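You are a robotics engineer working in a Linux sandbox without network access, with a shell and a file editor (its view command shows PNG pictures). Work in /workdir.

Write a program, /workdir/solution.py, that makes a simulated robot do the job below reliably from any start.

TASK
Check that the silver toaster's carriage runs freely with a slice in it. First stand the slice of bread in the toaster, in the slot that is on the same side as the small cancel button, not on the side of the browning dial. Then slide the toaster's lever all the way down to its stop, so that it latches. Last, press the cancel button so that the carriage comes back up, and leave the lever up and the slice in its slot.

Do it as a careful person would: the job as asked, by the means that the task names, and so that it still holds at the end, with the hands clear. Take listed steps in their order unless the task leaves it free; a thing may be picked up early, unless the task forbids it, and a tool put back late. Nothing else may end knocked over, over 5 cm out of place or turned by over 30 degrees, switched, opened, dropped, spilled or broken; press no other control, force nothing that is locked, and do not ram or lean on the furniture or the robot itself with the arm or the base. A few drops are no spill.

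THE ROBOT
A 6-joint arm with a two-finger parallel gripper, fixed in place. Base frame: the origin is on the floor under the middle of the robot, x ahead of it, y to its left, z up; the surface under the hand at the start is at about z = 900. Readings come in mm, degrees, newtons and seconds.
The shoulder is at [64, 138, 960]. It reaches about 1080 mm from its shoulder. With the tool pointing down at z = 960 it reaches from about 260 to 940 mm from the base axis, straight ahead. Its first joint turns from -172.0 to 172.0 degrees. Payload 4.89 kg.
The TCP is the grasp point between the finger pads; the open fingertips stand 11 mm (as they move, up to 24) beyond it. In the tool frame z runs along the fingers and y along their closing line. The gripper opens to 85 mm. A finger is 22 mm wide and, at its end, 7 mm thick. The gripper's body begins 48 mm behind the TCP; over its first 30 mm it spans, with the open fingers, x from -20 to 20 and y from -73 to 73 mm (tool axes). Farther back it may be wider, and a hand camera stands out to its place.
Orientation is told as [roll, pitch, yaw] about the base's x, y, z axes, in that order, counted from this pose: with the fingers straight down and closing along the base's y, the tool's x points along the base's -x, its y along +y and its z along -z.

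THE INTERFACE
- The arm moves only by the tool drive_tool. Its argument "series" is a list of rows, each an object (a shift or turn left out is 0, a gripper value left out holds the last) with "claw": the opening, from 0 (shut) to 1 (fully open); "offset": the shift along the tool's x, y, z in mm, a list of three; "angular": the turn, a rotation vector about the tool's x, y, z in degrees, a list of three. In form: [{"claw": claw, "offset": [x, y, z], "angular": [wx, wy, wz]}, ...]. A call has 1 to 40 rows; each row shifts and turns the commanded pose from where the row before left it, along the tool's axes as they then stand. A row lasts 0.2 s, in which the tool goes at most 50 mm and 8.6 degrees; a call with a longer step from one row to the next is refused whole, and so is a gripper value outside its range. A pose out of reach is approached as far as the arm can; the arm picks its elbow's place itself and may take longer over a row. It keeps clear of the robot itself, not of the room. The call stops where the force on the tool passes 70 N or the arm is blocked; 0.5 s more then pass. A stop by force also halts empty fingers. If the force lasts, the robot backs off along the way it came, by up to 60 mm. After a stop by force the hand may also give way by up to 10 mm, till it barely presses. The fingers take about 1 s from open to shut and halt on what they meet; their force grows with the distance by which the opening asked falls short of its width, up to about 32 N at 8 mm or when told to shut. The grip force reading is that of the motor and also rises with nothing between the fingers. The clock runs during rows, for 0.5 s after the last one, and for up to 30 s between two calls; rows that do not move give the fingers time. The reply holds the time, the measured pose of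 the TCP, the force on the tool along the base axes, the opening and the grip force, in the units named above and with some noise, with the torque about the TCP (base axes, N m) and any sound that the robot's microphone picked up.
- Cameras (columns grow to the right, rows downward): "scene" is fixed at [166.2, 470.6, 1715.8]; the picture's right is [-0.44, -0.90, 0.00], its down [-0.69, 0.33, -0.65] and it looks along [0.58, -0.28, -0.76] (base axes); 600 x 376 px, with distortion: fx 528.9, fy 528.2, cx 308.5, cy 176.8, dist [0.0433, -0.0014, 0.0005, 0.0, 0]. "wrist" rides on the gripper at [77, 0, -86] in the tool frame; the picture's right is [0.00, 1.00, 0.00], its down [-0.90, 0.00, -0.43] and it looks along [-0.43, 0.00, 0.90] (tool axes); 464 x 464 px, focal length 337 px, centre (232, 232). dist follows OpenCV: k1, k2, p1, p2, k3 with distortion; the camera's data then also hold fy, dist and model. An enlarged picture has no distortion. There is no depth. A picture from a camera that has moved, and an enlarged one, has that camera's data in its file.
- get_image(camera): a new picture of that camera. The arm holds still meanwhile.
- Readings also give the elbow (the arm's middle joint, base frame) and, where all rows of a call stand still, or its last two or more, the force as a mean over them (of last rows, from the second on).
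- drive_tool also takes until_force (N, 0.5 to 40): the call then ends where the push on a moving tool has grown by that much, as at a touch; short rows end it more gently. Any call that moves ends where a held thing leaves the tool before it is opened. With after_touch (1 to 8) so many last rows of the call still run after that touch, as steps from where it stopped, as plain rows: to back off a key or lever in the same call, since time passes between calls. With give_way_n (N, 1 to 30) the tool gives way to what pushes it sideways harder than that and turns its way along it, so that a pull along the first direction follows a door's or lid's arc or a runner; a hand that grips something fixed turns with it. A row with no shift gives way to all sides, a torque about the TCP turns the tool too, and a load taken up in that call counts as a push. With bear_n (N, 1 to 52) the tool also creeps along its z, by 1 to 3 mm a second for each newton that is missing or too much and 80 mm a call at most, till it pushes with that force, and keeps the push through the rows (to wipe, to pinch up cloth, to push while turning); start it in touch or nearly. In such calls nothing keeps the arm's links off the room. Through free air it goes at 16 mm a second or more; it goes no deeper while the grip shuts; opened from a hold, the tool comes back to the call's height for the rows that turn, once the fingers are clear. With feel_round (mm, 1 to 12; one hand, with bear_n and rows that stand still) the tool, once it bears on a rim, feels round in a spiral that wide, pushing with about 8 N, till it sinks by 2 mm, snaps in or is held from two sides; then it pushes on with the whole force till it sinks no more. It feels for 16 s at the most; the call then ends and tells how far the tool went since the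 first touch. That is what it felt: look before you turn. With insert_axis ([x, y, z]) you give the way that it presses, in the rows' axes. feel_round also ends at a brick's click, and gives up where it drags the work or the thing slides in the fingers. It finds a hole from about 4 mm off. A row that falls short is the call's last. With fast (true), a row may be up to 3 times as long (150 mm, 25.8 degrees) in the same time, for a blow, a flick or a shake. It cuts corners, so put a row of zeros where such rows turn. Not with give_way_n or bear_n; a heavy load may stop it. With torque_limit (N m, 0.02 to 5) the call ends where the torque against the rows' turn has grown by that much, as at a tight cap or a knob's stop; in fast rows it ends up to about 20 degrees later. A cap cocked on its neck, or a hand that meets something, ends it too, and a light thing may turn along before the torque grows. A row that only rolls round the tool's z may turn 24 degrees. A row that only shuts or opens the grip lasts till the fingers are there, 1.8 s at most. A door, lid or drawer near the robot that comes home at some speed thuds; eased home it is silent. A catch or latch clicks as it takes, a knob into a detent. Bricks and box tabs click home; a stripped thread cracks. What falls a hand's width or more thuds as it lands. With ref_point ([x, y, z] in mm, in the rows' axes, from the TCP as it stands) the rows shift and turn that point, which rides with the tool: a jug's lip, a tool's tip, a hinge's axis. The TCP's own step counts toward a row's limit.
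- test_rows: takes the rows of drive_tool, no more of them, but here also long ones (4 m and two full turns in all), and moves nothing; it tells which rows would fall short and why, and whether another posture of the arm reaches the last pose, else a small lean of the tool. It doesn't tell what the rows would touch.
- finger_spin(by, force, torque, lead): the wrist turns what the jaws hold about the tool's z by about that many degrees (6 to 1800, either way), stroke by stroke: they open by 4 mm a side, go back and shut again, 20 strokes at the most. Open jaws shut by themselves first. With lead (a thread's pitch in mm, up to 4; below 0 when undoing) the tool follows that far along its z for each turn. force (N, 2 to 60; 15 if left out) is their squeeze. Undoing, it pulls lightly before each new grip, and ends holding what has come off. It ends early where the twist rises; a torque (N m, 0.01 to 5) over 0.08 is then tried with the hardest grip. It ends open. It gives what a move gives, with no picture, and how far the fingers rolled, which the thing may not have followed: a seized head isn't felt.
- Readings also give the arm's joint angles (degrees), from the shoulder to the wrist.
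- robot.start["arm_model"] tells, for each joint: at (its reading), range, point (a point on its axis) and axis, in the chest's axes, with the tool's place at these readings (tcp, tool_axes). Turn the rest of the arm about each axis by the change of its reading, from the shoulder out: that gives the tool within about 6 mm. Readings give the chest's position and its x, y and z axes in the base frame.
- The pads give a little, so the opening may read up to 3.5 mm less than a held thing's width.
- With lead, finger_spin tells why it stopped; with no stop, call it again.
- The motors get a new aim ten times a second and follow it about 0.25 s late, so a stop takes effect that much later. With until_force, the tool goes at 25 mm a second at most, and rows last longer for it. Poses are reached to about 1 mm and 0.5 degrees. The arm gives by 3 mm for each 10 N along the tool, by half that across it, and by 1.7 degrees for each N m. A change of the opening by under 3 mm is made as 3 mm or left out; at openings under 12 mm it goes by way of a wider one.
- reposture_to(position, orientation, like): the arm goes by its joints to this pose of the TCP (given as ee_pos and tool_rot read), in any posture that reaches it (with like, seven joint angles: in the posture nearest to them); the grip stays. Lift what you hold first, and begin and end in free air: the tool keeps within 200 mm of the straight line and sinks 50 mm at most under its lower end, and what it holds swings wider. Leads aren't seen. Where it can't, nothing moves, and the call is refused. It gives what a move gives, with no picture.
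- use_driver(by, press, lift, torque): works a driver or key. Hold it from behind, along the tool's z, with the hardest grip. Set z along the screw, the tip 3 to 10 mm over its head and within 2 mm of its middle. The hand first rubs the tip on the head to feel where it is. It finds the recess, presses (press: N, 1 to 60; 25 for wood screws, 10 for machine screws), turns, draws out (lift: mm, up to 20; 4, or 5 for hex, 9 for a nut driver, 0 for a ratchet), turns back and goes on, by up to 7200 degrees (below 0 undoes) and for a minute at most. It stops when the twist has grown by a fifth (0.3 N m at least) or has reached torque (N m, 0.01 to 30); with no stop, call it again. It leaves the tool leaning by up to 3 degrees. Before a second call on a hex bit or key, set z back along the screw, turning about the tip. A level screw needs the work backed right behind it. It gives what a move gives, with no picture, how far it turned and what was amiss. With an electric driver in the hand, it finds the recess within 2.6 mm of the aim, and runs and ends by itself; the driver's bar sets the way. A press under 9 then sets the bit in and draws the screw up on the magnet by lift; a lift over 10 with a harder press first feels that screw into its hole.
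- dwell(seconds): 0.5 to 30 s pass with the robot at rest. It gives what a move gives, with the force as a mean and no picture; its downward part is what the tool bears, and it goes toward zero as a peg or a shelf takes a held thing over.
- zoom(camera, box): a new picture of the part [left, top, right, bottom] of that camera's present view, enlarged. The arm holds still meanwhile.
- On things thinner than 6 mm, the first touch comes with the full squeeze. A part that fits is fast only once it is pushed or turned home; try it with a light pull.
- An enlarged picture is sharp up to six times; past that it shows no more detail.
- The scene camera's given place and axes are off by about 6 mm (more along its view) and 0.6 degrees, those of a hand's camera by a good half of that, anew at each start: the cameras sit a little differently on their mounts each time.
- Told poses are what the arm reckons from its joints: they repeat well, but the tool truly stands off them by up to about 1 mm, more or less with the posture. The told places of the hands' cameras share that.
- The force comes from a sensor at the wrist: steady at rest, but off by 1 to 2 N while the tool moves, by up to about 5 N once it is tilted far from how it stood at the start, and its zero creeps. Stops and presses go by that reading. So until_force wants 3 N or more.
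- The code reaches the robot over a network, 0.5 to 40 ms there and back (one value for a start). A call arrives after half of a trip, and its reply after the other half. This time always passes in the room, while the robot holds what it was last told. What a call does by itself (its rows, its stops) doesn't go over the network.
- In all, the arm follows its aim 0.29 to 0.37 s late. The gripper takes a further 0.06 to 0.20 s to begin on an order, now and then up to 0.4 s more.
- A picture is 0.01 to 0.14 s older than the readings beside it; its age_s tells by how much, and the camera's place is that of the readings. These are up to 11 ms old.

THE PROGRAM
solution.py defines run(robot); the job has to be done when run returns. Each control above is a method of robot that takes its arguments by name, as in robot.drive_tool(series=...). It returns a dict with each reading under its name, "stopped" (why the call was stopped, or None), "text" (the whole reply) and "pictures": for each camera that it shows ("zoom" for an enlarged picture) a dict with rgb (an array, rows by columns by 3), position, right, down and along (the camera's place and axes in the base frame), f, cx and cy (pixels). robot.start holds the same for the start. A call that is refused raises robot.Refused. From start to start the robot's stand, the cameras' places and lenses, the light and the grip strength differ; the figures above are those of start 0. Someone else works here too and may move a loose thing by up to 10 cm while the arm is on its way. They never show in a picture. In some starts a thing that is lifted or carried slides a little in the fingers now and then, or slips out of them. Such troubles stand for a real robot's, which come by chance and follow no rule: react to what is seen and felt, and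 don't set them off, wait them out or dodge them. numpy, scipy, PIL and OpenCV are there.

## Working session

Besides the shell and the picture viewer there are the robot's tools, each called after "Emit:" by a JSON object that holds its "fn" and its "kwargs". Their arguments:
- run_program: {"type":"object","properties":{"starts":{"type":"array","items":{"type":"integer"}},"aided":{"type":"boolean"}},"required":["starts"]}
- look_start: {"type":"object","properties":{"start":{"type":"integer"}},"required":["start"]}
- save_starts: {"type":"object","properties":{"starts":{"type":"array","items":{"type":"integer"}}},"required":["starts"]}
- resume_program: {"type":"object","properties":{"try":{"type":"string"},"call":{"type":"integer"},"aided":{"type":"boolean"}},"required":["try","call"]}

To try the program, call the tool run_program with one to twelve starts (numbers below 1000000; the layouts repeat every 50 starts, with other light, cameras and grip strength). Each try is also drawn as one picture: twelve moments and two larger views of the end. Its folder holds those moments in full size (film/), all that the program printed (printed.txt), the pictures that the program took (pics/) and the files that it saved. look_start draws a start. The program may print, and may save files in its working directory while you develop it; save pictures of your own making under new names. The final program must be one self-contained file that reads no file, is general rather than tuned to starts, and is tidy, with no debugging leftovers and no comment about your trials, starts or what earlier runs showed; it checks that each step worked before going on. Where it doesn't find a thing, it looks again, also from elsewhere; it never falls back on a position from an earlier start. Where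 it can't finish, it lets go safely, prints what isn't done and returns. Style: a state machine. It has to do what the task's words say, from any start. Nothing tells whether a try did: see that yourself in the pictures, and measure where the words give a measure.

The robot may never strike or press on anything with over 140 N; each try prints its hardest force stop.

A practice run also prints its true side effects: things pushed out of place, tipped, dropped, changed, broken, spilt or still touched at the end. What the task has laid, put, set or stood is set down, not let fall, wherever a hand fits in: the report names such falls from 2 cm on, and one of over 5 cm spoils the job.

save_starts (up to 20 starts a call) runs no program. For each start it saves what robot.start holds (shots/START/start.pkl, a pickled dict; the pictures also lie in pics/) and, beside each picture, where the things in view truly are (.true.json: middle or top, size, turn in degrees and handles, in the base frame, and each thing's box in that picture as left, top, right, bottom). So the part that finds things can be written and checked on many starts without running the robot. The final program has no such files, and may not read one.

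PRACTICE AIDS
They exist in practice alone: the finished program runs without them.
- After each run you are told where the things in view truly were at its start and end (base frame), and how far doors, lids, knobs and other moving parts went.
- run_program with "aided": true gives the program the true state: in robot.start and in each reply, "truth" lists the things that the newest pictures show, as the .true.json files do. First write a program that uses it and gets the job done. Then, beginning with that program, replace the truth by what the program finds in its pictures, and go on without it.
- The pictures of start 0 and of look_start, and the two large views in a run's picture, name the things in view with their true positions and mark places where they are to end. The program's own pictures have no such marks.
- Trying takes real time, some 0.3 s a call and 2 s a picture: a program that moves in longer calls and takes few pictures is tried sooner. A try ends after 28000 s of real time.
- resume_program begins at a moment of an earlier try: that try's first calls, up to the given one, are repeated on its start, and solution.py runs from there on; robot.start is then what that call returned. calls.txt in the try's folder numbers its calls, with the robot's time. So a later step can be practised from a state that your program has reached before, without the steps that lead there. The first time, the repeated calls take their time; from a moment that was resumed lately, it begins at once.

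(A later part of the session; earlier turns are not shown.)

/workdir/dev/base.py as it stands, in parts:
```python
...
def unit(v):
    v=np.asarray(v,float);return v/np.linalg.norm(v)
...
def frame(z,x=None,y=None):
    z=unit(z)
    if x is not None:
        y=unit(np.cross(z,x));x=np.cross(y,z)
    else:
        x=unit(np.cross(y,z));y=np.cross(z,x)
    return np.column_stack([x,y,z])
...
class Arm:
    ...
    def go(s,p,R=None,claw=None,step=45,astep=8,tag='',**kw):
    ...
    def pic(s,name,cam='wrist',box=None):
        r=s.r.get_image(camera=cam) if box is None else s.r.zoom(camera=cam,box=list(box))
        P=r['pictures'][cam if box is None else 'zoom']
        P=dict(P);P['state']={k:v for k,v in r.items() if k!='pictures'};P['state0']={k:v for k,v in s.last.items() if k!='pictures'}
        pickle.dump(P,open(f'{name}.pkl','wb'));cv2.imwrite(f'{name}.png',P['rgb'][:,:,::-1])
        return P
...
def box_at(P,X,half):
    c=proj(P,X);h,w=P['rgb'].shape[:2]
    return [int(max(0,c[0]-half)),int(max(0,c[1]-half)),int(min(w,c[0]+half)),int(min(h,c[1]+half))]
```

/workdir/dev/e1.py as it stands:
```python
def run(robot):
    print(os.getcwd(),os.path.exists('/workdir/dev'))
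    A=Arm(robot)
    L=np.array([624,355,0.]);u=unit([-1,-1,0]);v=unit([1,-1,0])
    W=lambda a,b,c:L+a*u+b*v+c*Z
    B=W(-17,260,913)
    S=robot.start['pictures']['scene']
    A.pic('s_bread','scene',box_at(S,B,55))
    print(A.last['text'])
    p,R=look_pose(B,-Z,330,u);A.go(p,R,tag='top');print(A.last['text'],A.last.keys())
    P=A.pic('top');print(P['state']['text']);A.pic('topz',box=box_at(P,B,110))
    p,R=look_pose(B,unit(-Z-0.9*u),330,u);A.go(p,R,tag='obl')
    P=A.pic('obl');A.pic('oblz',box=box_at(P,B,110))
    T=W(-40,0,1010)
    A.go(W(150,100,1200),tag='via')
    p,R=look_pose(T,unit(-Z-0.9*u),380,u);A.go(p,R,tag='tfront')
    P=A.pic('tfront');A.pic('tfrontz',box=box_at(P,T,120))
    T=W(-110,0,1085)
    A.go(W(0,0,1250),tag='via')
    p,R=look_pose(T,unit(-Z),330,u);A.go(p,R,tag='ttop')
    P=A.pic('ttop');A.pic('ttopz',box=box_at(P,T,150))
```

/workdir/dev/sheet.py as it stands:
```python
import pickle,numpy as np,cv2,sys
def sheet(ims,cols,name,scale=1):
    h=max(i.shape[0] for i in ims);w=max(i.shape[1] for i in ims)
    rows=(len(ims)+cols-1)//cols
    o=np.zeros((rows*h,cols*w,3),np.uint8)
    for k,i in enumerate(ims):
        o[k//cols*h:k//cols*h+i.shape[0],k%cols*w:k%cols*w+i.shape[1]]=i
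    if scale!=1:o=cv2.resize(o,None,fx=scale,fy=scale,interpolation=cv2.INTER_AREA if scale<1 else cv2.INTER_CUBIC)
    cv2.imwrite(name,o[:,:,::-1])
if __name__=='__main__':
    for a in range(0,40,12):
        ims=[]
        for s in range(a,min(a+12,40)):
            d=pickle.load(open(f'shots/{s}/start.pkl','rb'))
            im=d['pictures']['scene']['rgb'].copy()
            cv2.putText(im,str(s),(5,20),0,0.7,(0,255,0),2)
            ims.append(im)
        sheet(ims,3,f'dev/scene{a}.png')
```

```bash
cd /workdir; ls runs/004_start0 runs/004_start0/*/; cat runs/004_start0/calls.txt | head -20; cat > dev/show.py <<'E'
import sys;sys.path.insert(0,'/workdir/dev')
from sheet import *
import os
d=sys.argv[1];cols=int(sys.argv[2]);size=int(sys.argv[3])
ims=[]
for n in sys.argv[4:]:
    f=os.path.join(d,n)
    if not os.path.exists(f):f+='.png'
    im=cv2.imread(f)[:,:,::-1]
    k=size/max(im.shape[:2]);im=cv2.resize(im,None,fx=k,fy=k,interpolation=cv2.INTER_AREA if k<1 else cv2.INTER_CUBIC)
    cv2.putText(im,n[-24:],(5,15),0,0.5,(0,255,0),1);ims.append(im)
sheet(ims,cols,'/workdir/dev/v.png')
E
python3 dev/show.py runs/004_start0 3 600 s_bread topz oblz tfront tfrontz ttopz; python3 -c "
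import pickle
P=pickle.load(open('runs/004_start0/topz.pkl','rb'));print({k:(v if k!='rgb' else v.shape) for k,v in P.items() if k!='state0'})
P=pickle.load(open('runs/004_start0/ttop.pkl','rb'))
for t in P['state']['truth']:print(t)"
```

```text
runs/004_start0:
calls.txt
film
film.png
obl.pkl
obl.png
oblz.pkl
oblz.png
pics
printed.txt
s_bread.pkl
s_bread.png
solution.py
tfront.pkl
tfront.png
tfrontz.pkl
tfrontz.png
top.pkl
top.png
topz.pkl
topz.png
ttop.pkl
ttop.png
ttopz.pkl
ttopz.png

runs/004_start0/film/:
00_0s.png
01_0s.png
02_0s.png
03_6s.png
04_6s.png
05_6s.png
06_6s.png
07_6s.png
08_6s.png
09_10s.png
10_10s.png
11_10s.png

runs/004_start0/pics/:
000_scene.json
000_scene.png
000_wrist.json
000_wrist.png
001_zoom.json
001_zoom.png
003_wrist.json
003_wrist.png
004_zoom.json
004_zoom.png
006_wrist.json
006_wrist.png
007_zoom.json
007_zoom.png
011_wrist.json
011_wrist.png
012_zoom.json
012_zoom.png
015_wrist.json
015_wrist.png
016_zoom.json
016_zoom.png
1 0.0 s zoom
2 2.7 s drive_tool
3 2.7 s get_image
4 2.7 s zoom
5 4.5 s drive_tool
6 4.5 s get_image
7 4.5 s zoom
8 6.1 s drive_tool
9 7.3 s drive_tool
10 7.3 s get_image
11 7.3 s zoom
12 8.6 s drive_tool
13 10.0 s drive_tool
14 10.0 s get_image
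15 10.0 s zoom
{'position': array([ 699.9,  167.4, 1272.9]), 'right': array([-0.5735,  0.8185, -0.0343]), 'down': array([0.813 , 0.5738, 0.0988]), 'along': array([ 0.1006,  0.0288, -0.9945]), 'f': 711.7, 'cx': 316.4, 'cy': 97.0, 'age_s': 0.044, 'rgb': (464, 464, 3), 'state': {'stopped': None, 'text': '2.11 times; it has an f, cx and cy of its own', '2.11 times; it has an f, cx and cy of its own': '', 'truth': [{'name': 'slice of bread', 'centre': [820.0, 183.0, 913.0], 'corners': [[816.0, 114.0, 909.0], [888.0, 180.0, 910.0], [821.0, 251.0, 913.0], [751.0, 176.0, 917.0]], 'top_z': 919.0}, {'name': 'toaster lever', 'centre': [708.0, 439.0, 1026.0], 'handles': [[624.0, 355.0, 1063.0]], 'moves': 'slides', 'axis': [0.0, 0.0, -1.0], 'now': -0.0, 'shut_open': [0.0, 76.0]}, {'name': 'toaster cancel button', 'centre': [612.0, 386.0, 938.0], 'handles': [[611.0, 384.0, 938.0]], 'moves': 'slides', 'axis': [0.71, 0.71, 0.0], 'now': -0.0, 'shut_open': [0.0, 2.0]}, {'name': 'side plate', 'centre': [820.0, 184.0, 910.0], 'size': [200.0, 197.0, 20.0], 'yaw': -45.0, 'tilt': 0, 'foot_top_z': [900.0, 920.0]}, {'name': 'toaster browning dial', 'centre': [652.0, 340.0, 938.0], 'handles': [[651.0, 340.0, 938.0]], 'moves': 'turns', 'axis': [0.71, 0.71, 0.0], 'pivot': [656.0, 345.0, 938.0], 'now': 100.0, 'shut_open': [0.0, 250.0]}, {'name': 'toaster', 'centre': [730.0, 461.0, 995.0], 'size': [170.0, 270.0, 190.0], 'yaw': -45.0, 'tilt': 0, 'foot_top_z': [900.0, 1090.0]}, {'name': 'lid', 'centre': [969.0, 389.0, 999.0], 'size': [61.0, 61.0, 14.0], 'yaw': -45.0, 'tilt': 0, 'foot_top_z': [992.0, 1006.0]}, {'name': 'kettle lid', 'centre': [1086.0, 187.0, 1115.0], 'handles': [[1074.0, 199.0, 1138.0]], 'moves': 'turns', 'axis': [0.71, 0.71, 0.0], 'pivot': [1127.0, 146.0, 1115.0], 'now': -0.0, 'shut_open':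 [0.0, 82.0]}, {'name': 'yellow mug', 'centre': [931.0, 8.0, 948.0], 'size': [117.0, 78.0, 95.0], 'yaw': 155.0, 'tilt': 0, 'foot_top_z': [900.0, 995.0], 'handles': [[884.0, 30.0, 954.0]]}, {'name': 'orange marmalade jar', 'centre': [969.0, 389.0, 951.0], 'size': [72.0, 72.0, 103.0], 'yaw': -45.0, 'tilt': 0, 'foot_top_z': [900.0, 1003.0]}, {'name': 'kettle switch', 'centre': [1054.0, 82.0, 938.0], 'handles': [[1053.0, 77.0, 942.0]], 'moves': 'turns', 'axis': [0.97, -0.26, 0.0], 'pivot': [1064.0, 120.0, 938.0], 'now': 0.0, 'shut_open': [0.0, 14.0]}, {'name': 'kettle', 'centre': [1106.0, 167.0, 1014.0], 'size': [219.0, 156.0, 196.0], 'yaw': -45.0, 'tilt': 0, 'foot_top_z': [916.0, 1112.0], 'handles': [[1172.0, 101.0, 1029.0]]}, {'name': 'kettle base', 'centre': [1083.0, 190.0, 911.0], 'size': [179.0, 179.0, 23.0], 'yaw': -45.0, 'tilt': 0, 'foot_top_z': [900.0, 923.0]}, {'name': 'toaster plug', 'centre': [1016.0, 521.0, 1070.0], 'size': [36.0, 40.0, 43.0], 'yaw': -45.0, 'tilt': 90, 'foot_top_z': [1050.0, 1090.0]}]}}
{'name': 'slice of bread', 'centre': [820.0, 183.0, 913.0], 'corners': [[816.0, 114.0, 909.0], [888.0, 180.0, 910.0], [821.0, 251.0, 913.0], [751.0, 176.0, 917.0]], 'top_z': 919.0}
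{'name': 'left toaster slot', 'top': [710.0, 481.0, 1020.0], 'size': [159.0, 26.0], 'yaw': 45.0}
{'name': 'toaster lever', 'centre': [708.0, 439.0, 1026.0], 'handles': [[624.0, 355.0, 1063.0]], 'moves': 'slides', 'axis': [0.0, 0.0, -1.0], 'now': -0.0, 'shut_open': [0.0, 76.0]}
{'name': 'toaster cancel button', 'centre': [612.0, 386.0, 938.0], 'handles': [[611.0, 384.0, 938.0]], 'moves': 'slides', 'axis': [0.71, 0.71, 0.0], 'now': -0.0, 'shut_open': [0.0, 2.0]}
{'name': 'toaster', 'centre': [730.0, 461.0, 995.0], 'size': [170.0, 270.0, 190.0], 'yaw': -45.0, 'tilt': 0, 'foot_top_z': [900.0, 1090.0]}
{'name': 'toaster browning dial', 'centre': [652.0, 340.0, 938.0], 'handles': [[651.0, 340.0, 938.0]], 'moves': 'turns', 'axis': [0.71, 0.71, 0.0], 'pivot': [656.0, 345.0, 938.0], 'now': 100.0, 'shut_open': [0.0, 250.0]}
{'name': 'lid', 'centre': [969.0, 389.0, 999.0], 'size': [61.0, 61.0, 14.0], 'yaw': -45.0, 'tilt': 0, 'foot_top_z': [992.0, 1006.0]}
{'name': 'toaster plug', 'centre': [1016.0, 521.0, 1070.0], 'size': [36.0, 40.0, 43.0], 'yaw': -45.0, 'tilt': 90, 'foot_top_z': [1050.0, 1090.0]}
{'name': 'milk jug', 'centre': [665.0, 651.0, 950.0], 'size': [115.0, 75.0, 100.0], 'yaw': -135.0, 'tilt': 0, 'foot_top_z': [900.0, 1000.0], 'handles': [[627.0, 613.0, 964.0]]}
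{'name': 'kitchen scale tare button', 'centre': [434.0, 455.0, 919.0], 'handles': [[434.0, 455.0, 921.0]], 'moves': 'slides', 'axis': [0.0, 0.0, -1.0], 'now': -0.0, 'shut_open': [0.0, 2.0]}
{'name': 'kitchen scale', 'centre': [456.0, 555.0, 909.0], 'size': [170.0, 220.0, 18.0], 'yaw': -45.0, 'tilt': 0, 'foot_top_z': [900.0, 918.0]}
{'name': 'side plate', 'centre': [820.0, 184.0, 910.0], 'size': [200.0, 197.0, 20.0], 'yaw': -45.0, 'tilt': 0, 'foot_top_z': [900.0, 920.0]}
{'name': 'orange marmalade jar', 'centre': [969.0, 389.0, 951.0], 'size': [72.0, 72.0, 103.0], 'yaw': -45.0, 'tilt': 0, 'foot_top_z': [900.0, 1003.0]}
```

View /workdir/dev/v.png

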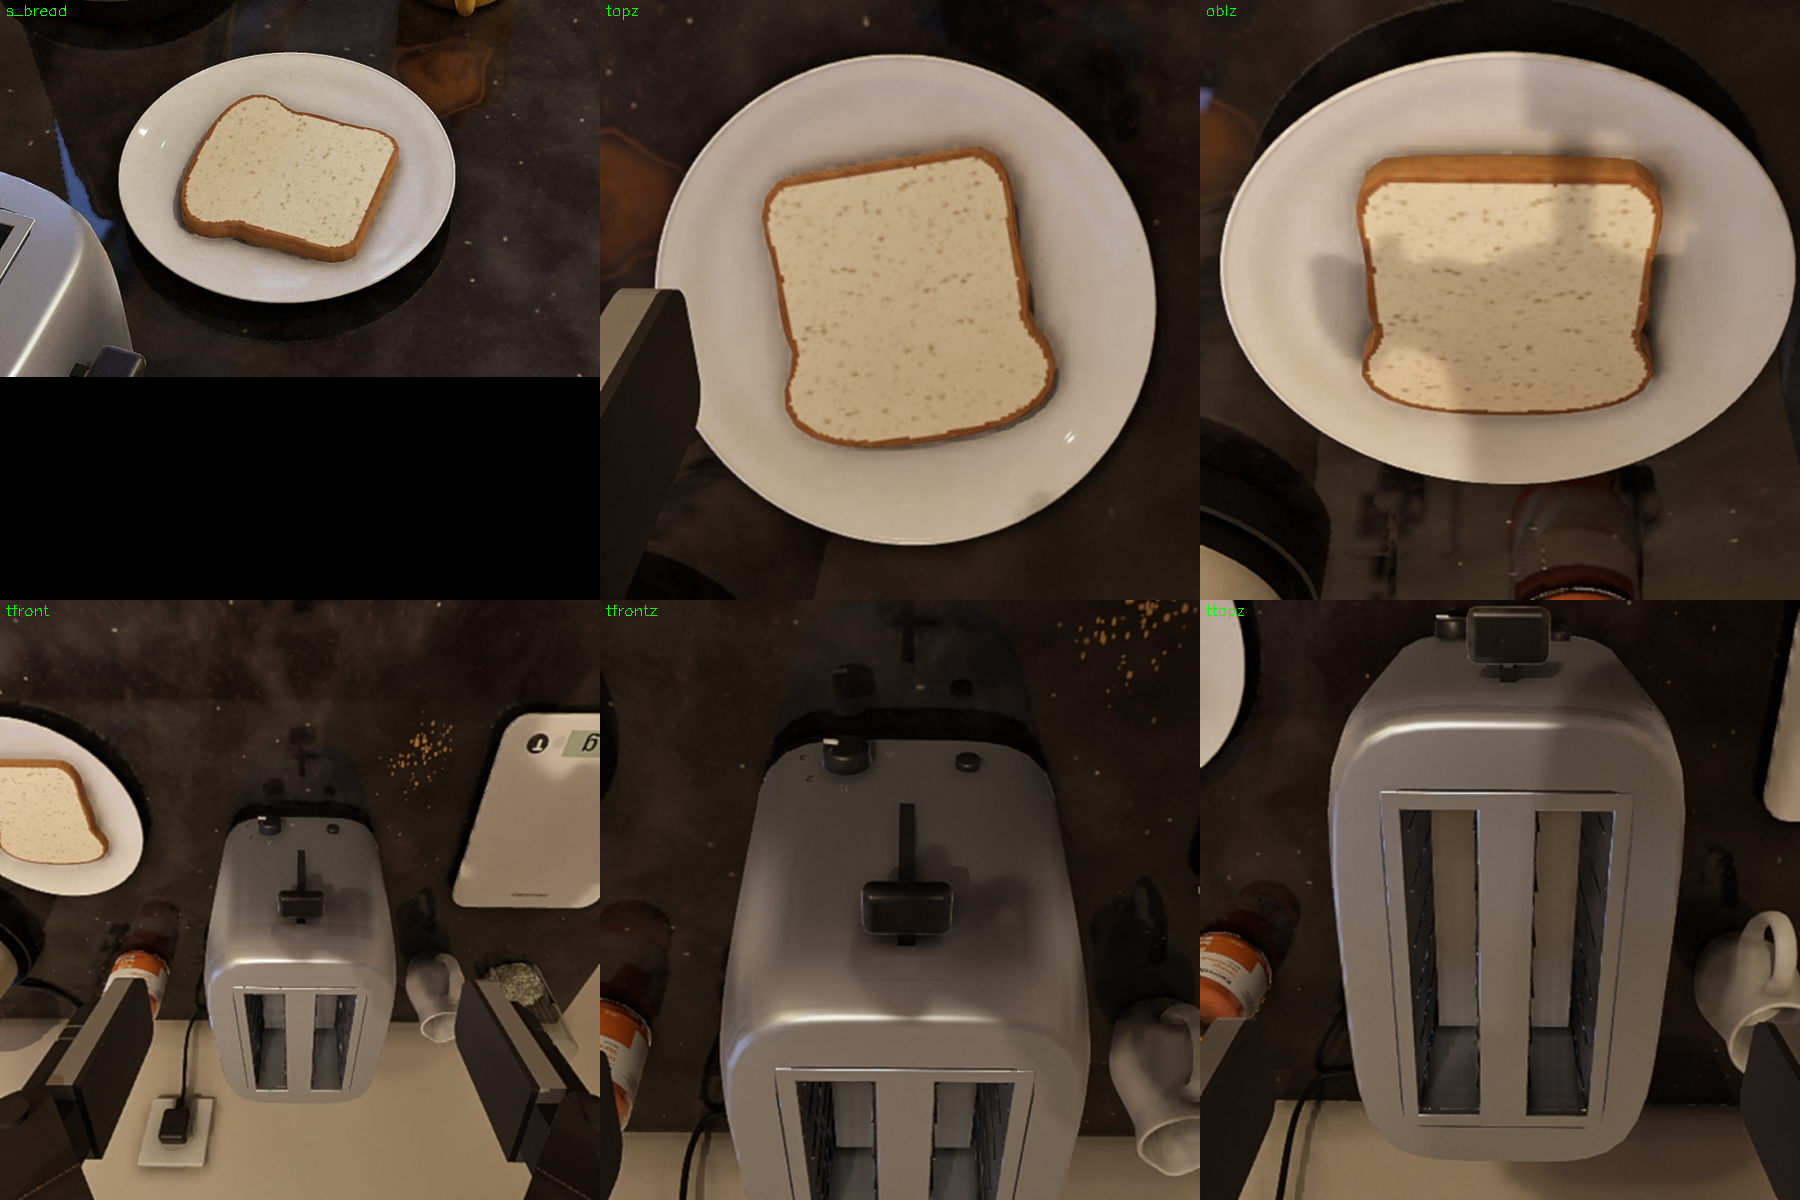

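View /workdir/runs/004_start0/film.png

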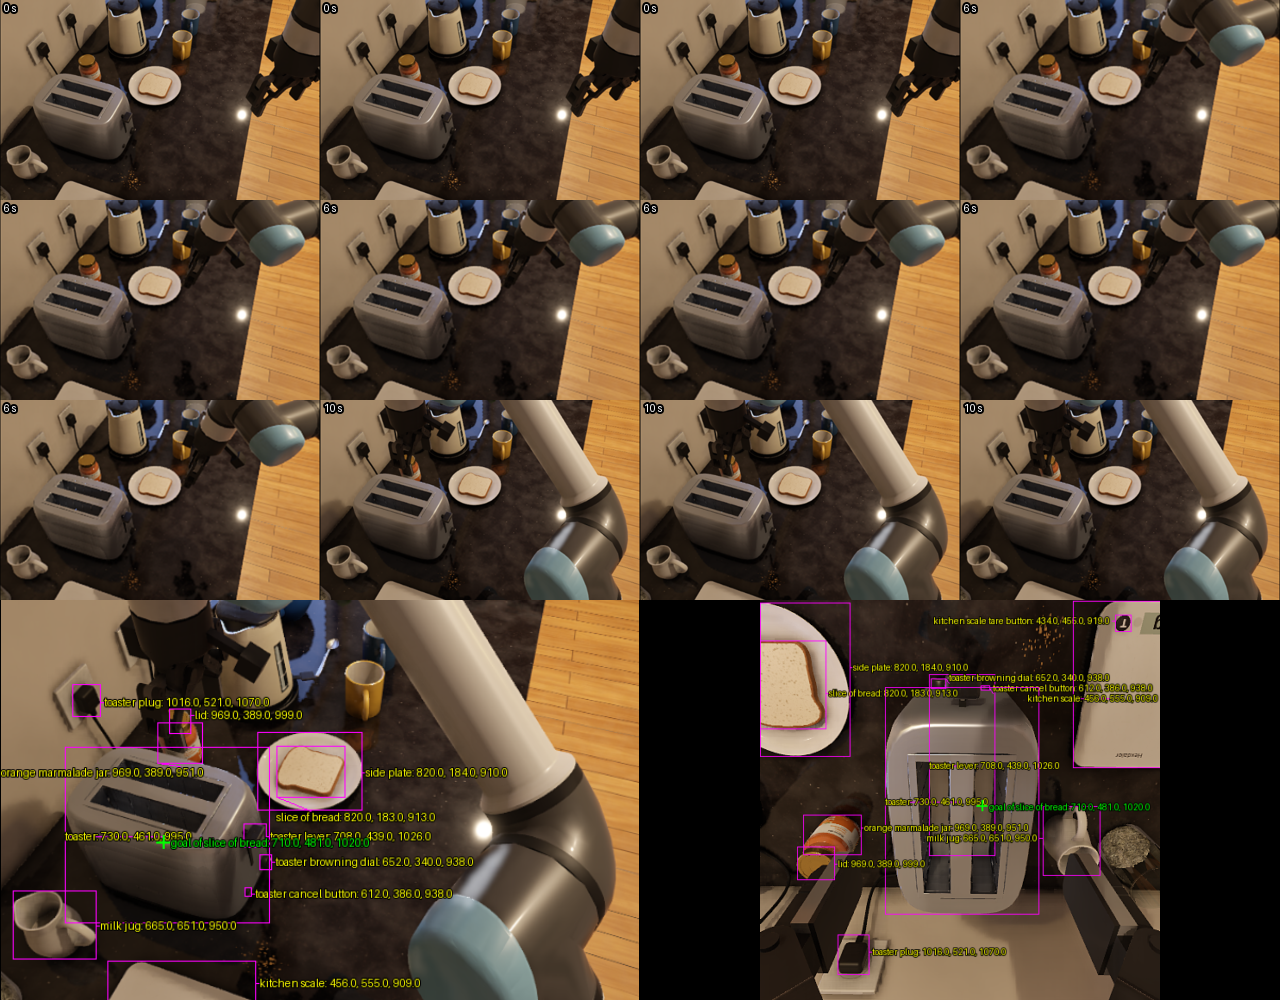

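```bash
cd /workdir; cat > dev/kin.py <<'E'
class Kin:
    def __init__(s,start):
        m=start['arm_model'];s.at=np.array(m['at']);s.lim=np.array(m['range']);s.pt=np.array(m['point']);s.ax=np.array(m['axis'])
        s.tcp=np.array(m['tcp']);s.R=np.array(m['tool_axes']).T;s.o=np.array(start['chest position'])
        s.J=[i for i in range(7) if np.linalg.norm(s.ax[i])>.5]
    def fk(s,q):
        R=np.eye(3);t=s.o.copy();pts=[];axs=[]
        for i in s.J:
            pts.append(R@s.pt[i]+t);axs.append(R@s.ax[i])
            Ri=cv2.Rodrigues(unit(s.ax[i])*np.radians(q[i]-s.at[i]))[0]
            t=t+R@(s.pt[i]-Ri@s.pt[i]);R=R@Ri
        return R@s.tcp+t,R@s.R,np.array(pts),np.array(axs)
    def ik(s,p,R,q):
        q=np.array(q,float)
        for it in range(100):
            a,Ra,pts,axs=s.fk(q)
            e=np.r_[p-a,300*cv2.Rodrigues(R@Ra.T)[0].ravel()]
            n=np.linalg.norm(e)
            if n<.05:break
            J=np.r_[np.cross(axs,a-pts).T,300*axs.T]
            dq=J.T@np.linalg.solve(J@J.T+100*np.eye(6),e*min(1,80/n))
            q[s.J]+=np.degrees(dq);q[3]=max(q[3],2)
        return q,n
E
cat > dev/k1.py <<'E'
exec(open('dev/base.py').read());exec(open('dev/kin.py').read())
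st=pickle.load(open('shots/0/start.pkl','rb'));K=Kin(st)
u=unit([-1,-1,0]);v=unit([1,-1,0])
def back(P,px,z):
    d=P['along']+P['right']*(px[0]-P['cx'])/P['f']+P['down']*(px[1]-P['cy'])/P['f']
    return P['position']+d*(z-P['position'][2])/d[2]
L=np.array([624,355,0.])
for px in[(350,8),(130,232),(75,287)]:
    X=back(st['pictures']['wrist'],px,900);print('edge',(X-L)@u,(X-L)@v)
for Lxy in[(624,284),(624,355),(694,284),(694,355)]:
    L=np.array([*Lxy,0.]);W=lambda a,b,c:L+a*u+b*v+c*Z
    print('---',Lxy)
    def show(n,p,R,q0):
        q,e=K.ik(p,R,q0);_,_,pts,axs=K.fk(q)
        w1=pts[4];cap=w1-(-axs[4])*58
        print(f'{n:22s}',q.round(),round(e,1),'w1 uvz',np.array([(w1-L)@u,(w1-L)@v,w1[2]]).round(),'cap',(w1+axs[4]*58)[2].round(),(w1-axs[4]*58)[2].round());return q
    q0=st['joint angles']
    for lean in(0,10,20):
        show(f'push lean{lean}',W(-17-62,260,930),frame(-Z*np.cos(np.radians(lean))-u*np.sin(np.radians(lean)),x=u),q0)
    for al in(0,30,45):
        d=np.cos(np.radians(al))*u-np.sin(np.radians(al))*v
        for th in(30,38):
            z=-d*np.cos(np.radians(th))-Z*np.sin(np.radians(th))
            for sg in(1,-1):
                q=show(f'pinch a{al} th{th} cam{sg}',W(-17,260,940)+d*125,frame(z,x=sg*np.cross(Z,d)),[0,20,0,90,130,80,-90*sg+0.] if 0 else [0,20,0,90,130,80,90*sg])
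    for lean in(0,15,30,45):
        z=-Z*np.cos(np.radians(lean))-u*np.sin(np.radians(lean))
        for h in(1120,1215):
            show(f'slot lean{lean} h{h}',W(-150+lean,-28,h),frame(z,x=u),q0)
    show('button',W(10,-30,950),frame(-u*.79-Z*.61,x=u),q0)
    show('lever',W(5,0,1095),frame(-u*.3-Z,x=u),q0)
E
python3 dev/k1.py
```

```text
edge 346.61500942142357 -222.53165805762717
edge 350.2177885112302 202.02224914021943
edge 352.66872150877924 351.9052157773713
--- (624, 284)
push lean0             [  2.  49.   0.  51. 100.  90. -43.] 0.0 w1 uvz [  -6.  191. 1172.] cap 1172.0 1172.0
push lean10            [ -1.  44.   0.  62. 113.  83. -45.] 0.0 w1 uvz [  33.  189. 1156.] cap 1149.0 1163.0
push lean20            [ -3.  41.   0.  71. 126.  75. -46.] 0.0 w1 uvz [  69.  188. 1134.] cap 1120.0 1147.0
pinch a0 th30 cam1     [-28.  29.   0. 116. 171.  34. 212.] 0.0 w1 uvz [ 344.  175. 1015.] cap 989.0 1042.0
pinch a0 th30 cam-1    [-28.  29.   0. 116. 171.  34.  32.] 0.0 w1 uvz [ 344.  175. 1015.] cap 989.0 1042.0
pinch a0 th38 cam1     [-26.  25.   0. 114. 161.  42. 209.] 0.0 w1 uvz [ 329.  173. 1050.] cap 1028.0 1073.0
pinch a0 th38 cam-1    [-26.  25.   0. 114. 161.  42.  29.] 0.0 w1 uvz [ 329.  173. 1050.] cap 1028.0 1073.0
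pinch a30 th30 cam1    [-15.  28.   0. 128. 212.  65. 254.] 0.0 w1 uvz [301.  45. 978.] cap 929.0 1026.0
pinch a30 th30 cam-1   [-15.  28.   0. 128. 212.  65.  74.] 0.0 w1 uvz [301.  45. 978.] cap 929.0 1026.0
pinch a30 th38 cam1    [-13.  23.   0. 126. 197.  68. 252.] 0.0 w1 uvz [ 291.   46. 1014.] cap 971.0 1058.0
pinch a30 th38 cam-1   [-13.  23.   0. 126. 197.  68.  72.] 0.0 w1 uvz [ 291.   46. 1014.] cap 971.0 1058.0
pinch a45 th30 cam1    [ -3.  29.   0. 126. 216.  87. 268.] 0.0 w1 uvz [253. -14. 974.] cap 924.0 1025.0
pinch a45 th30 cam-1   [ -3.  29.   0. 126. 216.  87.  88.] 0.0 w1 uvz [253. -14. 974.] cap 924.0 1025.0
pinch a45 th38 cam1    [ -3.  24.   0. 125. 201.  88. 268.] 0.0 w1 uvz [ 248.   -9. 1010.] cap 965.0 1056.0
pinch a45 th38 cam-1   [ -3.  24.   0. 125. 201.  88.  88.] 0.0 w1 uvz [ 248.   -9. 1010.] cap 965.0 1056.0
slot lean0 h1120       [ 22.  40.   0.  39.  79.  90. -23.] 0.0 w1 uvz [ -58.  -67. 1362.] cap 1362.0 1362.0
slot lean0 h1215       [ 22.  56.   0.   2.  49.  90. -23.] 85.8 w1 uvz [ -86.  -54. 1401.] cap 1411.0 1392.0
slot lean15 h1120      [ 20.  27.   0.  65. 105.  84. -25.] 0.0 w1 uvz [  15.  -70. 1330.] cap 1317.0 1344.0
slot lean15 h1215      [ 20.  28.   0.  48.  90.  84. -25.] 0.0 w1 uvz [  15.  -70. 1425.] cap 1412.0 1439.0
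slot lean30 h1120      [ 17.  18.   0.  83. 129.  76. -25.] 0.0 w1 uvz [  80.  -70. 1284.] cap 1258.0 1311.0
slot lean30 h1215      [ 17.  17.   0.  71. 115.  76. -25.] 0.0 w1 uvz [  80.  -70. 1379.] cap 1353.0 1406.0
slot lean45 h1120      [ 13.  14.   0.  98. 152.  68. -23.] 0.0 w1 uvz [ 131.  -68. 1226.] cap 1189.0 1264.0
slot lean45 h1215      [ 13.  11.   0.  87. 139.  68. -23.] 0.0 w1 uvz [ 131.  -68. 1321.] cap 1284.0 1359.0
button                 [  4.  19.   0. 130. 193.  59. -28.] 0.0 w1 uvz [ 256.  -77. 1028.] cap 987.0 1069.0
lever                  [ 10.   9.   0.  93. 115.  81. -33.] 0.0 w1 uvz [ 155.  -55. 1303.] cap 1289.0 1317.0
--- (624, 355)
push lean0             [  7.  52.   0.  45.  97.  90. -38.] 0.0 w1 uvz [  -1.  198. 1172.] cap 1172.0 1172.0
push lean10            [  5.  47.   0.  58. 112.  84. -40.] 0.0 w1 uvz [  39.  196. 1155.] cap 1147.0 1163.0
push lean20            [  3.  43.   0.  68. 126.  77. -41.] 0.0 w1 uvz [  75.  195. 1131.] cap 1116.0 1147.0
pinch a0 th30 cam1     [-21.  30.   0. 117. 182.  38. 222.] 0.0 w1 uvz [ 351.  186. 1003.] cap 969.0 1037.0
pinch a0 th30 cam-1    [-21.  30.   0. 117. 182.  38.  42.] 0.0 w1 uvz [ 351.  186. 1003.] cap 969.0 1037.0
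pinch a0 th38 cam1     [-19.  26.   0. 115. 170.  45. 219.] 0.0 w1 uvz [ 337.  182. 1040.] cap 1011.0 1068.0
pinch a0 th38 cam-1    [-19.  26.   0. 115. 170.  45.  39.] 0.0 w1 uvz [ 337.  182. 1040.] cap 1011.0 1068.0
pinch a30 th30 cam1    [ -5.  29.   0. 126. 213.  73. 260.] 0.0 w1 uvz [306.  53. 976.] cap 926.0 1025.0
pinch a30 th30 cam-1   [ -5.  29.   0. 126. 213.  73.  80.] 0.0 w1 uvz [306.  53. 976.] cap 926.0 1025.0
pinch a30 th38 cam1    [ -4.  25.   0. 124. 199.  75. 258.] 0.0 w1 uvz [ 298.   54. 1012.] cap 967.0 1057.0
pinch a30 th38 cam-1   [ -4.  25.   0. 124. 199.  75.  78.] 0.0 w1 uvz [ 298.   54. 1012.] cap 967.0 1057.0
pinch a45 th30 cam1    [  6.  31.   0. 123. 213.  96. 273.] 0.0 w1 uvz [259.  -8. 975.] cap 924.0 1025.0
pinch a45 th30 cam-1   [  6.  31.   0. 123. 213.  96.  93.] 0.0 w1 uvz [259.  -8. 975.] cap 924.0 1025.0
pinch a45 th38 cam1    [  6.  26.   0. 121. 199.  95. 274.] 0.0 w1 uvz [ 254.   -2. 1010.] cap 965.0 1056.0
pinch a45 th38 cam-1   [  6.  26.   0. 121. 199.  95.  94.] 0.0 w1 uvz [ 254.   -2. 1010.] cap 965.0 1056.0
slot lean0 h1120       [ 27.  51.   0.  20.  70.  90. -18.] 0.0 w1 uvz [ -55.  -59. 1362.] cap 1362.0 1362.0
slot lean0 h1215       [  27.   80.    0.    2. -708.   90.  -18.] 488.0 w1 uvz [-159.  -20. 1084.] cap 1139.0 1030.0
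slot lean15 h1120      [ 25.  33.   0.  55. 102.  85. -19.] 0.0 w1 uvz [  19.  -61. 1329.] cap 1315.0 1344.0
slot lean15 h1215      [ 25.  36.   0.  36.  86.  85. -19.] 0.0 w1 uvz [  19.  -61. 1424.] cap 1410.0 1439.0
slot lean30 h1120      [ 23.  24.   0.  76. 128.  79. -19.] 0.0 w1 uvz [  83.  -61. 1282.] cap 1255.0 1310.0
slot lean30 h1215      [ 23.  23.   0.  63. 114.  79. -19.] 0.0 w1 uvz [  83.  -61. 1377.] cap 1350.0 1405.0
slot lean45 h1120      [ 20.  19.   0.  91. 153.  73. -18.] 0.0 w1 uvz [ 133.  -59. 1224.] cap 1185.0 1263.0
slot lean45 h1215      [ 20.  16.   0.  81. 140.  73. -18.] 0.0 w1 uvz [ 133.  -59. 1319.] cap 1280.0 1358.0
button                 [ 13.  23.   0. 124. 195.  66. -21.] 0.0 w1 uvz [ 259.  -65. 1024.] cap 981.0 1067.0
lever                  [ 18.  13.   0.  88. 116.  82. -26.] 0.0 w1 uvz [ 160.  -45. 1301.] cap 1286.0 1316.0
--- (694, 284)
push lean0             [  1.  66.   0.  19.  85.  90. -44.] 0.0 w1 uvz [  -7.  191. 1172.] cap 1172.0 1172.0
push lean10            [ -1.  56.   0.  40. 103.  83. -45.] 0.0 w1 uvz [  33.  189. 1156.] cap 1149.0 1163.0
push lean20            [ -3.  51.   0.  52. 117.  75. -46.] 0.0 w1 uvz [  69.  188. 1134.] cap 1120.0 1147.0
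pinch a0 th30 cam1     [-25.  36.   0. 103. 170.  36. 217.] 0.0 w1 uvz [ 347.  180. 1009.] cap 979.0 1039.0
pinch a0 th30 cam-1    [-25.  36.   0. 103. 170.  36.  37.] 0.0 w1 uvz [ 347.  180. 1009.] cap 979.0 1039.0
pinch a0 th38 cam1     [-23.  33.   0. 101. 160.  43. 213.] 0.0 w1 uvz [ 333.  177. 1046.] cap 1021.0 1071.0
pinch a0 th38 cam-1    [-23.  33.   0. 101. 160.  43.  33.] 0.0 w1 uvz [ 333.  177. 1046.] cap 1021.0 1071.0
pinch a30 th30 cam1    [-12.  34.   0. 116. 206.  66. 255.] 0.0 w1 uvz [302.  47. 977.] cap 929.0 1026.0
pinch a30 th30 cam-1   [-12.  34.   0. 116. 206.  66.  75.] 0.0 w1 uvz [302.  47. 977.] cap 929.0 1026.0
pinch a30 th38 cam1    [-11.  30.   0. 114. 193.  69. 253.] 0.0 w1 uvz [ 293.   47. 1014.] cap 970.0 1057.0
pinch a30 th38 cam-1   [-11.  30.   0. 114. 193.  69.  73.] 0.0 w1 uvz [ 293.   47. 1014.] cap 970.0 1057.0
pinch a45 th30 cam1    [ -3.  34.   0. 115. 209.  88. 269.] 0.0 w1 uvz [253. -14. 974.] cap 924.0 1025.0
pinch a45 th30 cam-1   [ -3.  34.   0. 115. 209.  88.  89.] 0.0 w1 uvz [253. -13. 974.] cap 924.0 1025.0
pinch a45 th38 cam1    [ -2.  30.   0. 113. 196.  88. 268.] 0.0 w1 uvz [ 248.   -9. 1010.] cap 965.0 1056.0
pinch a45 th38 cam-1   [ -2.  30.   0. 113. 196.  88.  88.] 0.0 w1 uvz [ 248.   -9. 1010.] cap 965.0 1056.0
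slot lean0 h1120       [ 20.  63.   0.   2.  58.  90. -25.] 73.7 w1 uvz [ -76.  -61. 1313.] cap 1321.0 1305.0
slot lean0 h1215       [  20.   15.    0.   82. -956.   90.  -25.] 267.5 w1 uvz [ 140. -161. 1325.] cap 1299.0 1351.0
slot lean15 h1120      [ 18.  37.   0.  49.  99.  83. -26.] 0.0 w1 uvz [  14.  -72. 1331.] cap 1317.0 1344.0
slot lean15 h1215      [ 18.  41.   0.  27.  81.  83. -26.] 0.0 w1 uvz [  14.  -72. 1426.] cap 1412.0 1439.0
slot lean30 h1120      [ 15.  27.   0.  71. 124.  76. -27.] 0.0 w1 uvz [  78.  -73. 1285.] cap 1259.0 1311.0
slot lean30 h1215      [ 15.  27.   0.  57. 111.  76. -27.] 0.0 w1 uvz [  78.  -73. 1380.] cap 1354.0 1406.0
slot lean45 h1120      [ 12.  22.   0.  87. 149.  67. -25.] 0.0 w1 uvz [ 130.  -70. 1227.] cap 1190.0 1264.0
slot lean45 h1215      [ 12.  19.   0.  76. 136.  67. -25.] 0.0 w1 uvz [ 130.  -70. 1322.] cap 1285.0 1359.0
button                 [  3.  25.   0. 119. 188.  58. -28.] 0.0 w1 uvz [ 255.  -78. 1028.] cap 988.0 1069.0
lever                  [  9.  17.   0.  82. 113.  80. -35.] 0.0 w1 uvz [ 153.  -57. 1303.] cap 1289.0 1317.0
--- (694, 355)
push lean0             [  6.  76.   0.   2.  74.  90. -39.] 51.2 w1 uvz [  -5.  200. 1138.] cap 1143.0 1133.0
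push lean10            [  4.  59.   0.  34. 101.  83. -40.] 0.0 w1 uvz [  38.  195. 1155.] cap 1147.0 1163.0
push lean20            [  2.  53.   0.  49. 117.  77. -41.] 0.0 w1 uvz [  75.  195. 1132.] cap 1117.0 1147.0
pinch a0 th30 cam1     [-18.  36.   0. 104. 179.  39. 225.] 0.0 w1 uvz [353. 190. 999.] cap 964.0 1035.0
pinch a0 th30 cam-1    [-18.  36.   0. 104. 179.  39.  45.] 0.0 w1 uvz [353. 190. 999.] cap 964.0 1035.0
pinch a0 th38 cam1     [-17.  33.   0. 102. 167.  46. 221.] 0.0 w1 uvz [ 339.  185. 1037.] cap 1007.0 1067.0
pinch a0 th38 cam-1    [-17.  33.   0. 102. 167.  46.  41.] 0.0 w1 uvz [ 339.  185. 1037.] cap 1007.0 1067.0
pinch a30 th30 cam1    [ -4.  35.   0. 114. 207.  73. 260.] 0.0 w1 uvz [307.  53. 976.] cap 926.0 1025.0
pinch a30 th30 cam-1   [ -4.  35.   0. 114. 207.  73.  80.] 0.0 w1 uvz [307.  53. 976.] cap 926.0 1025.0
pinch a30 th38 cam1    [ -4.  31.   0. 112. 193.  75. 258.] 0.0 w1 uvz [ 299.   54. 1012.] cap 967.0 1057.0
pinch a30 th38 cam-1   [ -4.  31.   0. 112. 193.  75.  78.] 0.0 w1 uvz [ 299.   54. 1012.] cap 967.0 1057.0
pinch a45 th30 cam1    [  6.  36.   0. 111. 207.  95. 273.] 0.0 w1 uvz [258.  -8. 975.] cap 924.0 1025.0
pinch a45 th30 cam-1   [  6.  36.   0. 111. 207.  95.  93.] 0.0 w1 uvz [258.  -8. 975.] cap 924.0 1025.0
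pinch a45 th38 cam1    [  5.  32.   0. 110. 194.  94. 273.] 0.0 w1 uvz [ 254.   -3. 1010.] cap 965.0 1056.0
pinch a45 th38 cam-1   [  5.  32.   0. 110. 194.  94.  93.] 0.0 w1 uvz [ 254.   -3. 1010.] cap 965.0 1056.0
slot lean0 h1120       [  25.   83.    0.    2. -336.   90.  -20.] 456.3 w1 uvz [-108.  -39. 1051.] cap 1102.0 1001.0
slot lean0 h1215       [   25.    87.     0.    93. -1124.    90.   -21.] 953.4 w1 uvz [ 249. -175.  593.] cap 553.0 632.0
slot lean15 h1120      [ 23.  44.   0.  37.  95.  84. -21.] 0.0 w1 uvz [  18.  -65. 1330.] cap 1316.0 1344.0
slot lean15 h1215      [ 23.  59.   0.   2.  66.  84. -21.] 93.9 w1 uvz [  -7.  -54. 1367.] cap 1363.0 1372.0
slot lean30 h1120      [ 21.  32.   0.  63. 123.  78. -21.] 0.0 w1 uvz [  82.  -65. 1283.] cap 1256.0 1310.0
slot lean30 h1215      [ 21.  33.   0.  48. 109.  78. -21.] 0.0 w1 uvz [  82.  -65. 1378.] cap 1351.0 1405.0
slot lean45 h1120      [ 18.  27.   0.  80. 149.  71. -20.] 0.0 w1 uvz [ 133.  -62. 1225.] cap 1186.0 1263.0
slot lean45 h1215      [ 18.  24.   0.  70. 136.  71. -20.] 0.0 w1 uvz [ 133.  -62. 1320.] cap 1281.0 1358.0
button                 [ 12.  28.   0. 114. 190.  64. -22.] 0.0 w1 uvz [ 258.  -67. 1025.] cap 982.0 1067.0
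lever                  [ 16.  22.   0.  76. 113.  82. -28.] 0.0 w1 uvz [ 159.  -47. 1302.] cap 1287.0 1316.0
```

```bash
cd /workdir; cat > dev/e2.py <<'E'
def tiplen(w):
    y=w/2-4.9;return 11+0.94*(np.sqrt(57.15**2-y*y)-43)
def T(A,name,l=None):
    for t in (l or A.last)['truth']:
        if t['name']==name:return t
def rot(ax,deg): return Rot.from_rotvec(unit(ax)*np.radians(deg)).as_matrix()
def run(robot):
    A=Arm(robot);u=unit([-1,-1,0]);v=unit([1,-1,0])
    S=robot.start['pictures']['scene']
    B=np.array(T(A,'slice of bread')['centre']);B0=B*[1,1,0]
    W=lambda a,b,c:B0+a*u+b*v+c*Z
    def snap(n,X=None,h=60):
        P=A.pic(n,'scene',box_at(S,A.p if X is None else X,h));b=T(A,'slice of bread',P['state']);pl=T(A,'side plate',P['state'])
        if b:print('  ',n,'bread',np.array([(b['centre']-B0)@u,(b['centre']-B0)@v,b['centre'][2]]),b['top_z'],[c[2] for c in b['corners']],pl and (pl['centre'],pl['tilt']))
    Rp=frame(-Z*np.cos(np.radians(20))-u*np.sin(np.radians(20)),x=u);w=45
    tcp=lambda E:E-Rp@[11,0,tiplen(w)]
    A.go(tcp(W(-62,0,1050)),Rp,claw=w/85,tag='above')
    A.pic('w0');snap('a0',B)
    A.go(tcp(W(-62,0,925)),Rp,tag='low')
    A.go(tcp(W(-62,0,900)),Rp,step=2,until_force=3,tag='touch');print('E z',(A.p+Rp@[11,0,tiplen(w)])[2]);print(A.last['text'])
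    snap('a1',B)
    A.go(A.p+3*Z,Rp,tag='up')
    z=(A.p+Rp@[11,0,tiplen(w)])[2]
    for i,x in enumerate((-40,-25,-10,5,20,26)):
        A.go(tcp(W(x,0,911)),Rp,step=6,tag='push');snap(f'p{i}',B)
    A.pic('w1')
    A.go(tcp(W(18,0,913)),Rp);A.go(tcp(W(18,0,1000)),Rp);A.pic('w2');snap('a2',B)
E
cat dev/base.py dev/e2.py > solution.py
```

```text
(no output)
```

Emit:
{"fn": "run_program", "kwargs": {"starts": [41], "aided": true}}

```text
start 41: the program ran to its end; ended at 17 s after 24 calls; force stops 0; side effects: toaster lever was not taken as far as it goes; picture: runs/005_start41/film.png
truly, at the start (base frame, mm): slice of bread middle [890.0, 183.0, 913.0]; toaster lever middle [778.0, 439.0, 1026.0], slid to -0.0 (shut 0.0, open 76.0); toaster cancel button middle [682.0, 386.0, 938.0], slid to -0.0 (shut 0.0, open 2.0)
truly, at the end (base frame, mm): slice of bread middle [831.0, 125.0, 921.0]; side plate middle [891.0, 184.0, 910.0], turned -45.0 degrees; yellow mug middle [1001.0, 8.0, 948.0], turned 155.0 degrees; toaster browning dial middle [722.0, 341.0, 938.0], turned to 100.0 degrees (shut 0.0, open 250.0); lid middle [1039.0, 389.0, 999.0], turned -45.0 degrees; kettle switch middle [1125.0, 82.0, 938.0], turned to 0.0 degrees (shut 0.0, open 14.0); orange marmalade jar middle [1039.0, 389.0, 951.0], turned -45.0 degrees; kettle lid middle [1157.0, 188.0, 1115.0], turned to -0.0 degrees (shut 0.0, open 82.0); kettle middle [1176.0, 167.0, 1014.0], turned -45.0 degrees; kettle base middle [1154.0, 190.0, 911.0], turned -45.0 degrees; toaster middle [800.0, 461.0, 995.0], turned -45.0 degrees; kettle base cord middle [1200.0, 348.0, 938.0]; top wide drawer middle [618.0, 236.0, 759.0], slid to 0.0 (shut 0.0, open 360.0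); toaster cord middle [1022.0, 528.0, 934.0]; kettle base plug middle [1214.0, 394.0, 1070.0], turned -45.0 degrees; toaster plug middle [1087.0, 521.0, 1070.0], turned -45.0 degrees
truly, parts that move: toaster lever slides from 0 (shut) to 76 (open) mm: -0 at the start, -0 to -0 on the way, -0 at the end; toaster cancel button slides from 0 (shut) to 2 (open) mm: -0 at the start, -0 to -0 on the way, -0 at the end; kettle lid turns from 0 (shut) to 82 (open) degrees: -0 at the start, -0 to -0 on the way, -0 at the end; toaster browning dial turns from 0 (shut) to 250 (open) degrees: 100 at the start, 100 to 100 on the way, 100 at the end; kettle switch turns from 0 (shut) to 14 (open) degrees: 0 at the start, 0 to 0 on the way, 0 at the end; top wide drawer slides from 0 (shut) to 360 (open) mm: 0 at the start, 0 to 0 on the way, 0 at the end
the commanded pose now lies on the row's line, as far along as the tool got 
E z 907.8557553428102
time_s: 7.2
ee_pos: [936.5, 228.9, 932.0]
tool_rot: [0.3, -19.9, 44.9]
contact_force: [-0.7, 0.7, 0.5]
moment: [-0.12, -0.07, -0.03]
grip_width: 45.1
grasp_force: 0.1
joint angles: [2.5, 54.1, 0.0, 47.0, 115.8, 76.5, -40.7]
elbow: [404.1, 21.9, 1209.0]
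joints allow a turn about the tool's z of: [210.0, -130.0]
chest position: [-0.2, 0.1, 960.1]
chest axes: [[1.0, 0.0, 0.0], [0.0, 1.0, 0.0], [0.0, 0.0, 1.0]]
stopped in row 12: the force on the tool changed by as much as was asked; the commanded pose now lies on the row's line, as far along as the tool got
   a1 bread [  0.   0. 913.] 919.0 [909.0, 916.0, 913.0, 917.0] ([891.0, 184.0, 910.0], 0)
up err [-0.2  0.1 -1.1] 0.4 | t 8.0 p [936.3 229.  933.9] F [0.5 0.9 0.5] w 45.1 0.0 q [2, 54, 0, 47, 116, 76, -41]  
push err [ 0.2 -0.   1.2] 0.3 | t 9.5 p [920.5 213.3 936.3] F [0.7 1.7 0.6] w 45.1 0.2 q [2, 50, 0, 54, 119, 76, -42]  
   p0 bread [ 12.7  -0.  914. ] 925.0 [918.0, 910.0, 910.0, 917.0] ([891.0, 184.0, 910.0], 0)
push err [-0.4 -0.3 -0. ] 0.3 | t 10.7 p [909.3 202.4 935.1] F [ 0.   1.6 -1.3] w 45.1 0.0 q [1, 48, 0, 57, 121, 76, -42]  
   p1 bread [ 31.8  -0.7 915. ] 931.0 [921.0, 910.0, 910.0, 921.0] ([891.0, 184.0, 910.0], 0)
push err [ 0.4 -0.1  0.1] 0.4 | t 12.0 p [899.5 192.  935.2] F [1.1 1.3 0. ] w 45.1 0.0 q [0, 47, 0, 60, 121, 76, -43]  
   p2 bread [ 46.   -0.7 917. ] 936.0 [926.0, 910.0, 910.0, 927.0] ([891.0, 184.0, 910.0], 0)
push err [-0.6  0.1 -0.6] 0.3 | t 13.2 p [887.9 181.6 934.5] F [-0.4  1.  -0.5] w 45.1 0.0 q [-1, 45, 0, 64, 122, 76, -44]  
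   p3 bread [ 61.5  -0.7 920. ] 940.0 [929.0, 916.0, 913.0, 930.0] ([891.0, 184.0, 910.0], 0)
push err [0.5 0.3 0.8] 0.4 | t 14.5 p [878.4 171.2 935.9] F [ 0.6  1.1 -0.1] w 45.1 0.1 q [-2, 43, 0, 67, 124, 75, -45]  
   p4 bread [ 75.  -0. 922.] 937.0 [928.0, 916.0, 917.0, 927.0] ([891.0, 184.0, 910.0], 0)
push err [-0.3  0.4 -0.1] 0.4 | t 15.6 p [873.4 167.1 935. ] F [0.1 0.8 0. ] w 45.1 0.0 q [-2, 42, 0, 68, 125, 76, -45]  
   p5 bread [ 83.4   0.  921. ] 933.0 [925.0, 917.0, 918.0, 925.0] ([891.0, 184.0, 910.0], 0)
 err [-0.3  0.3 -0.8] 0.3 | t 16.4 p [879.  172.6 936.3] F [-0.1  0.5  0.2] w 45.1 0.1 q [-2, 43, 0, 66, 123, 76, -45]  
 err [ 0.2 -0.8 -0. ] 0.3 | t 17.5 p [ 879.5  171.5 1024.1] F [0.7 1.2 0.6] w 45.1 0.1 q [-2, 40, 0, 58, 112, 76, -45]  
   a2 bread [ 82.7  -0.7 921. ] 933.0 [922.0, 916.0, 917.0, 922.0] ([891.0, 184.0, 910.0], 0)
```

```bash
cd /workdir; python3 dev/show.py runs/005_start41 3 560 a1 p1 p2 p3 p4 p5 a2 w1 w2
```

```text
(no output)
```

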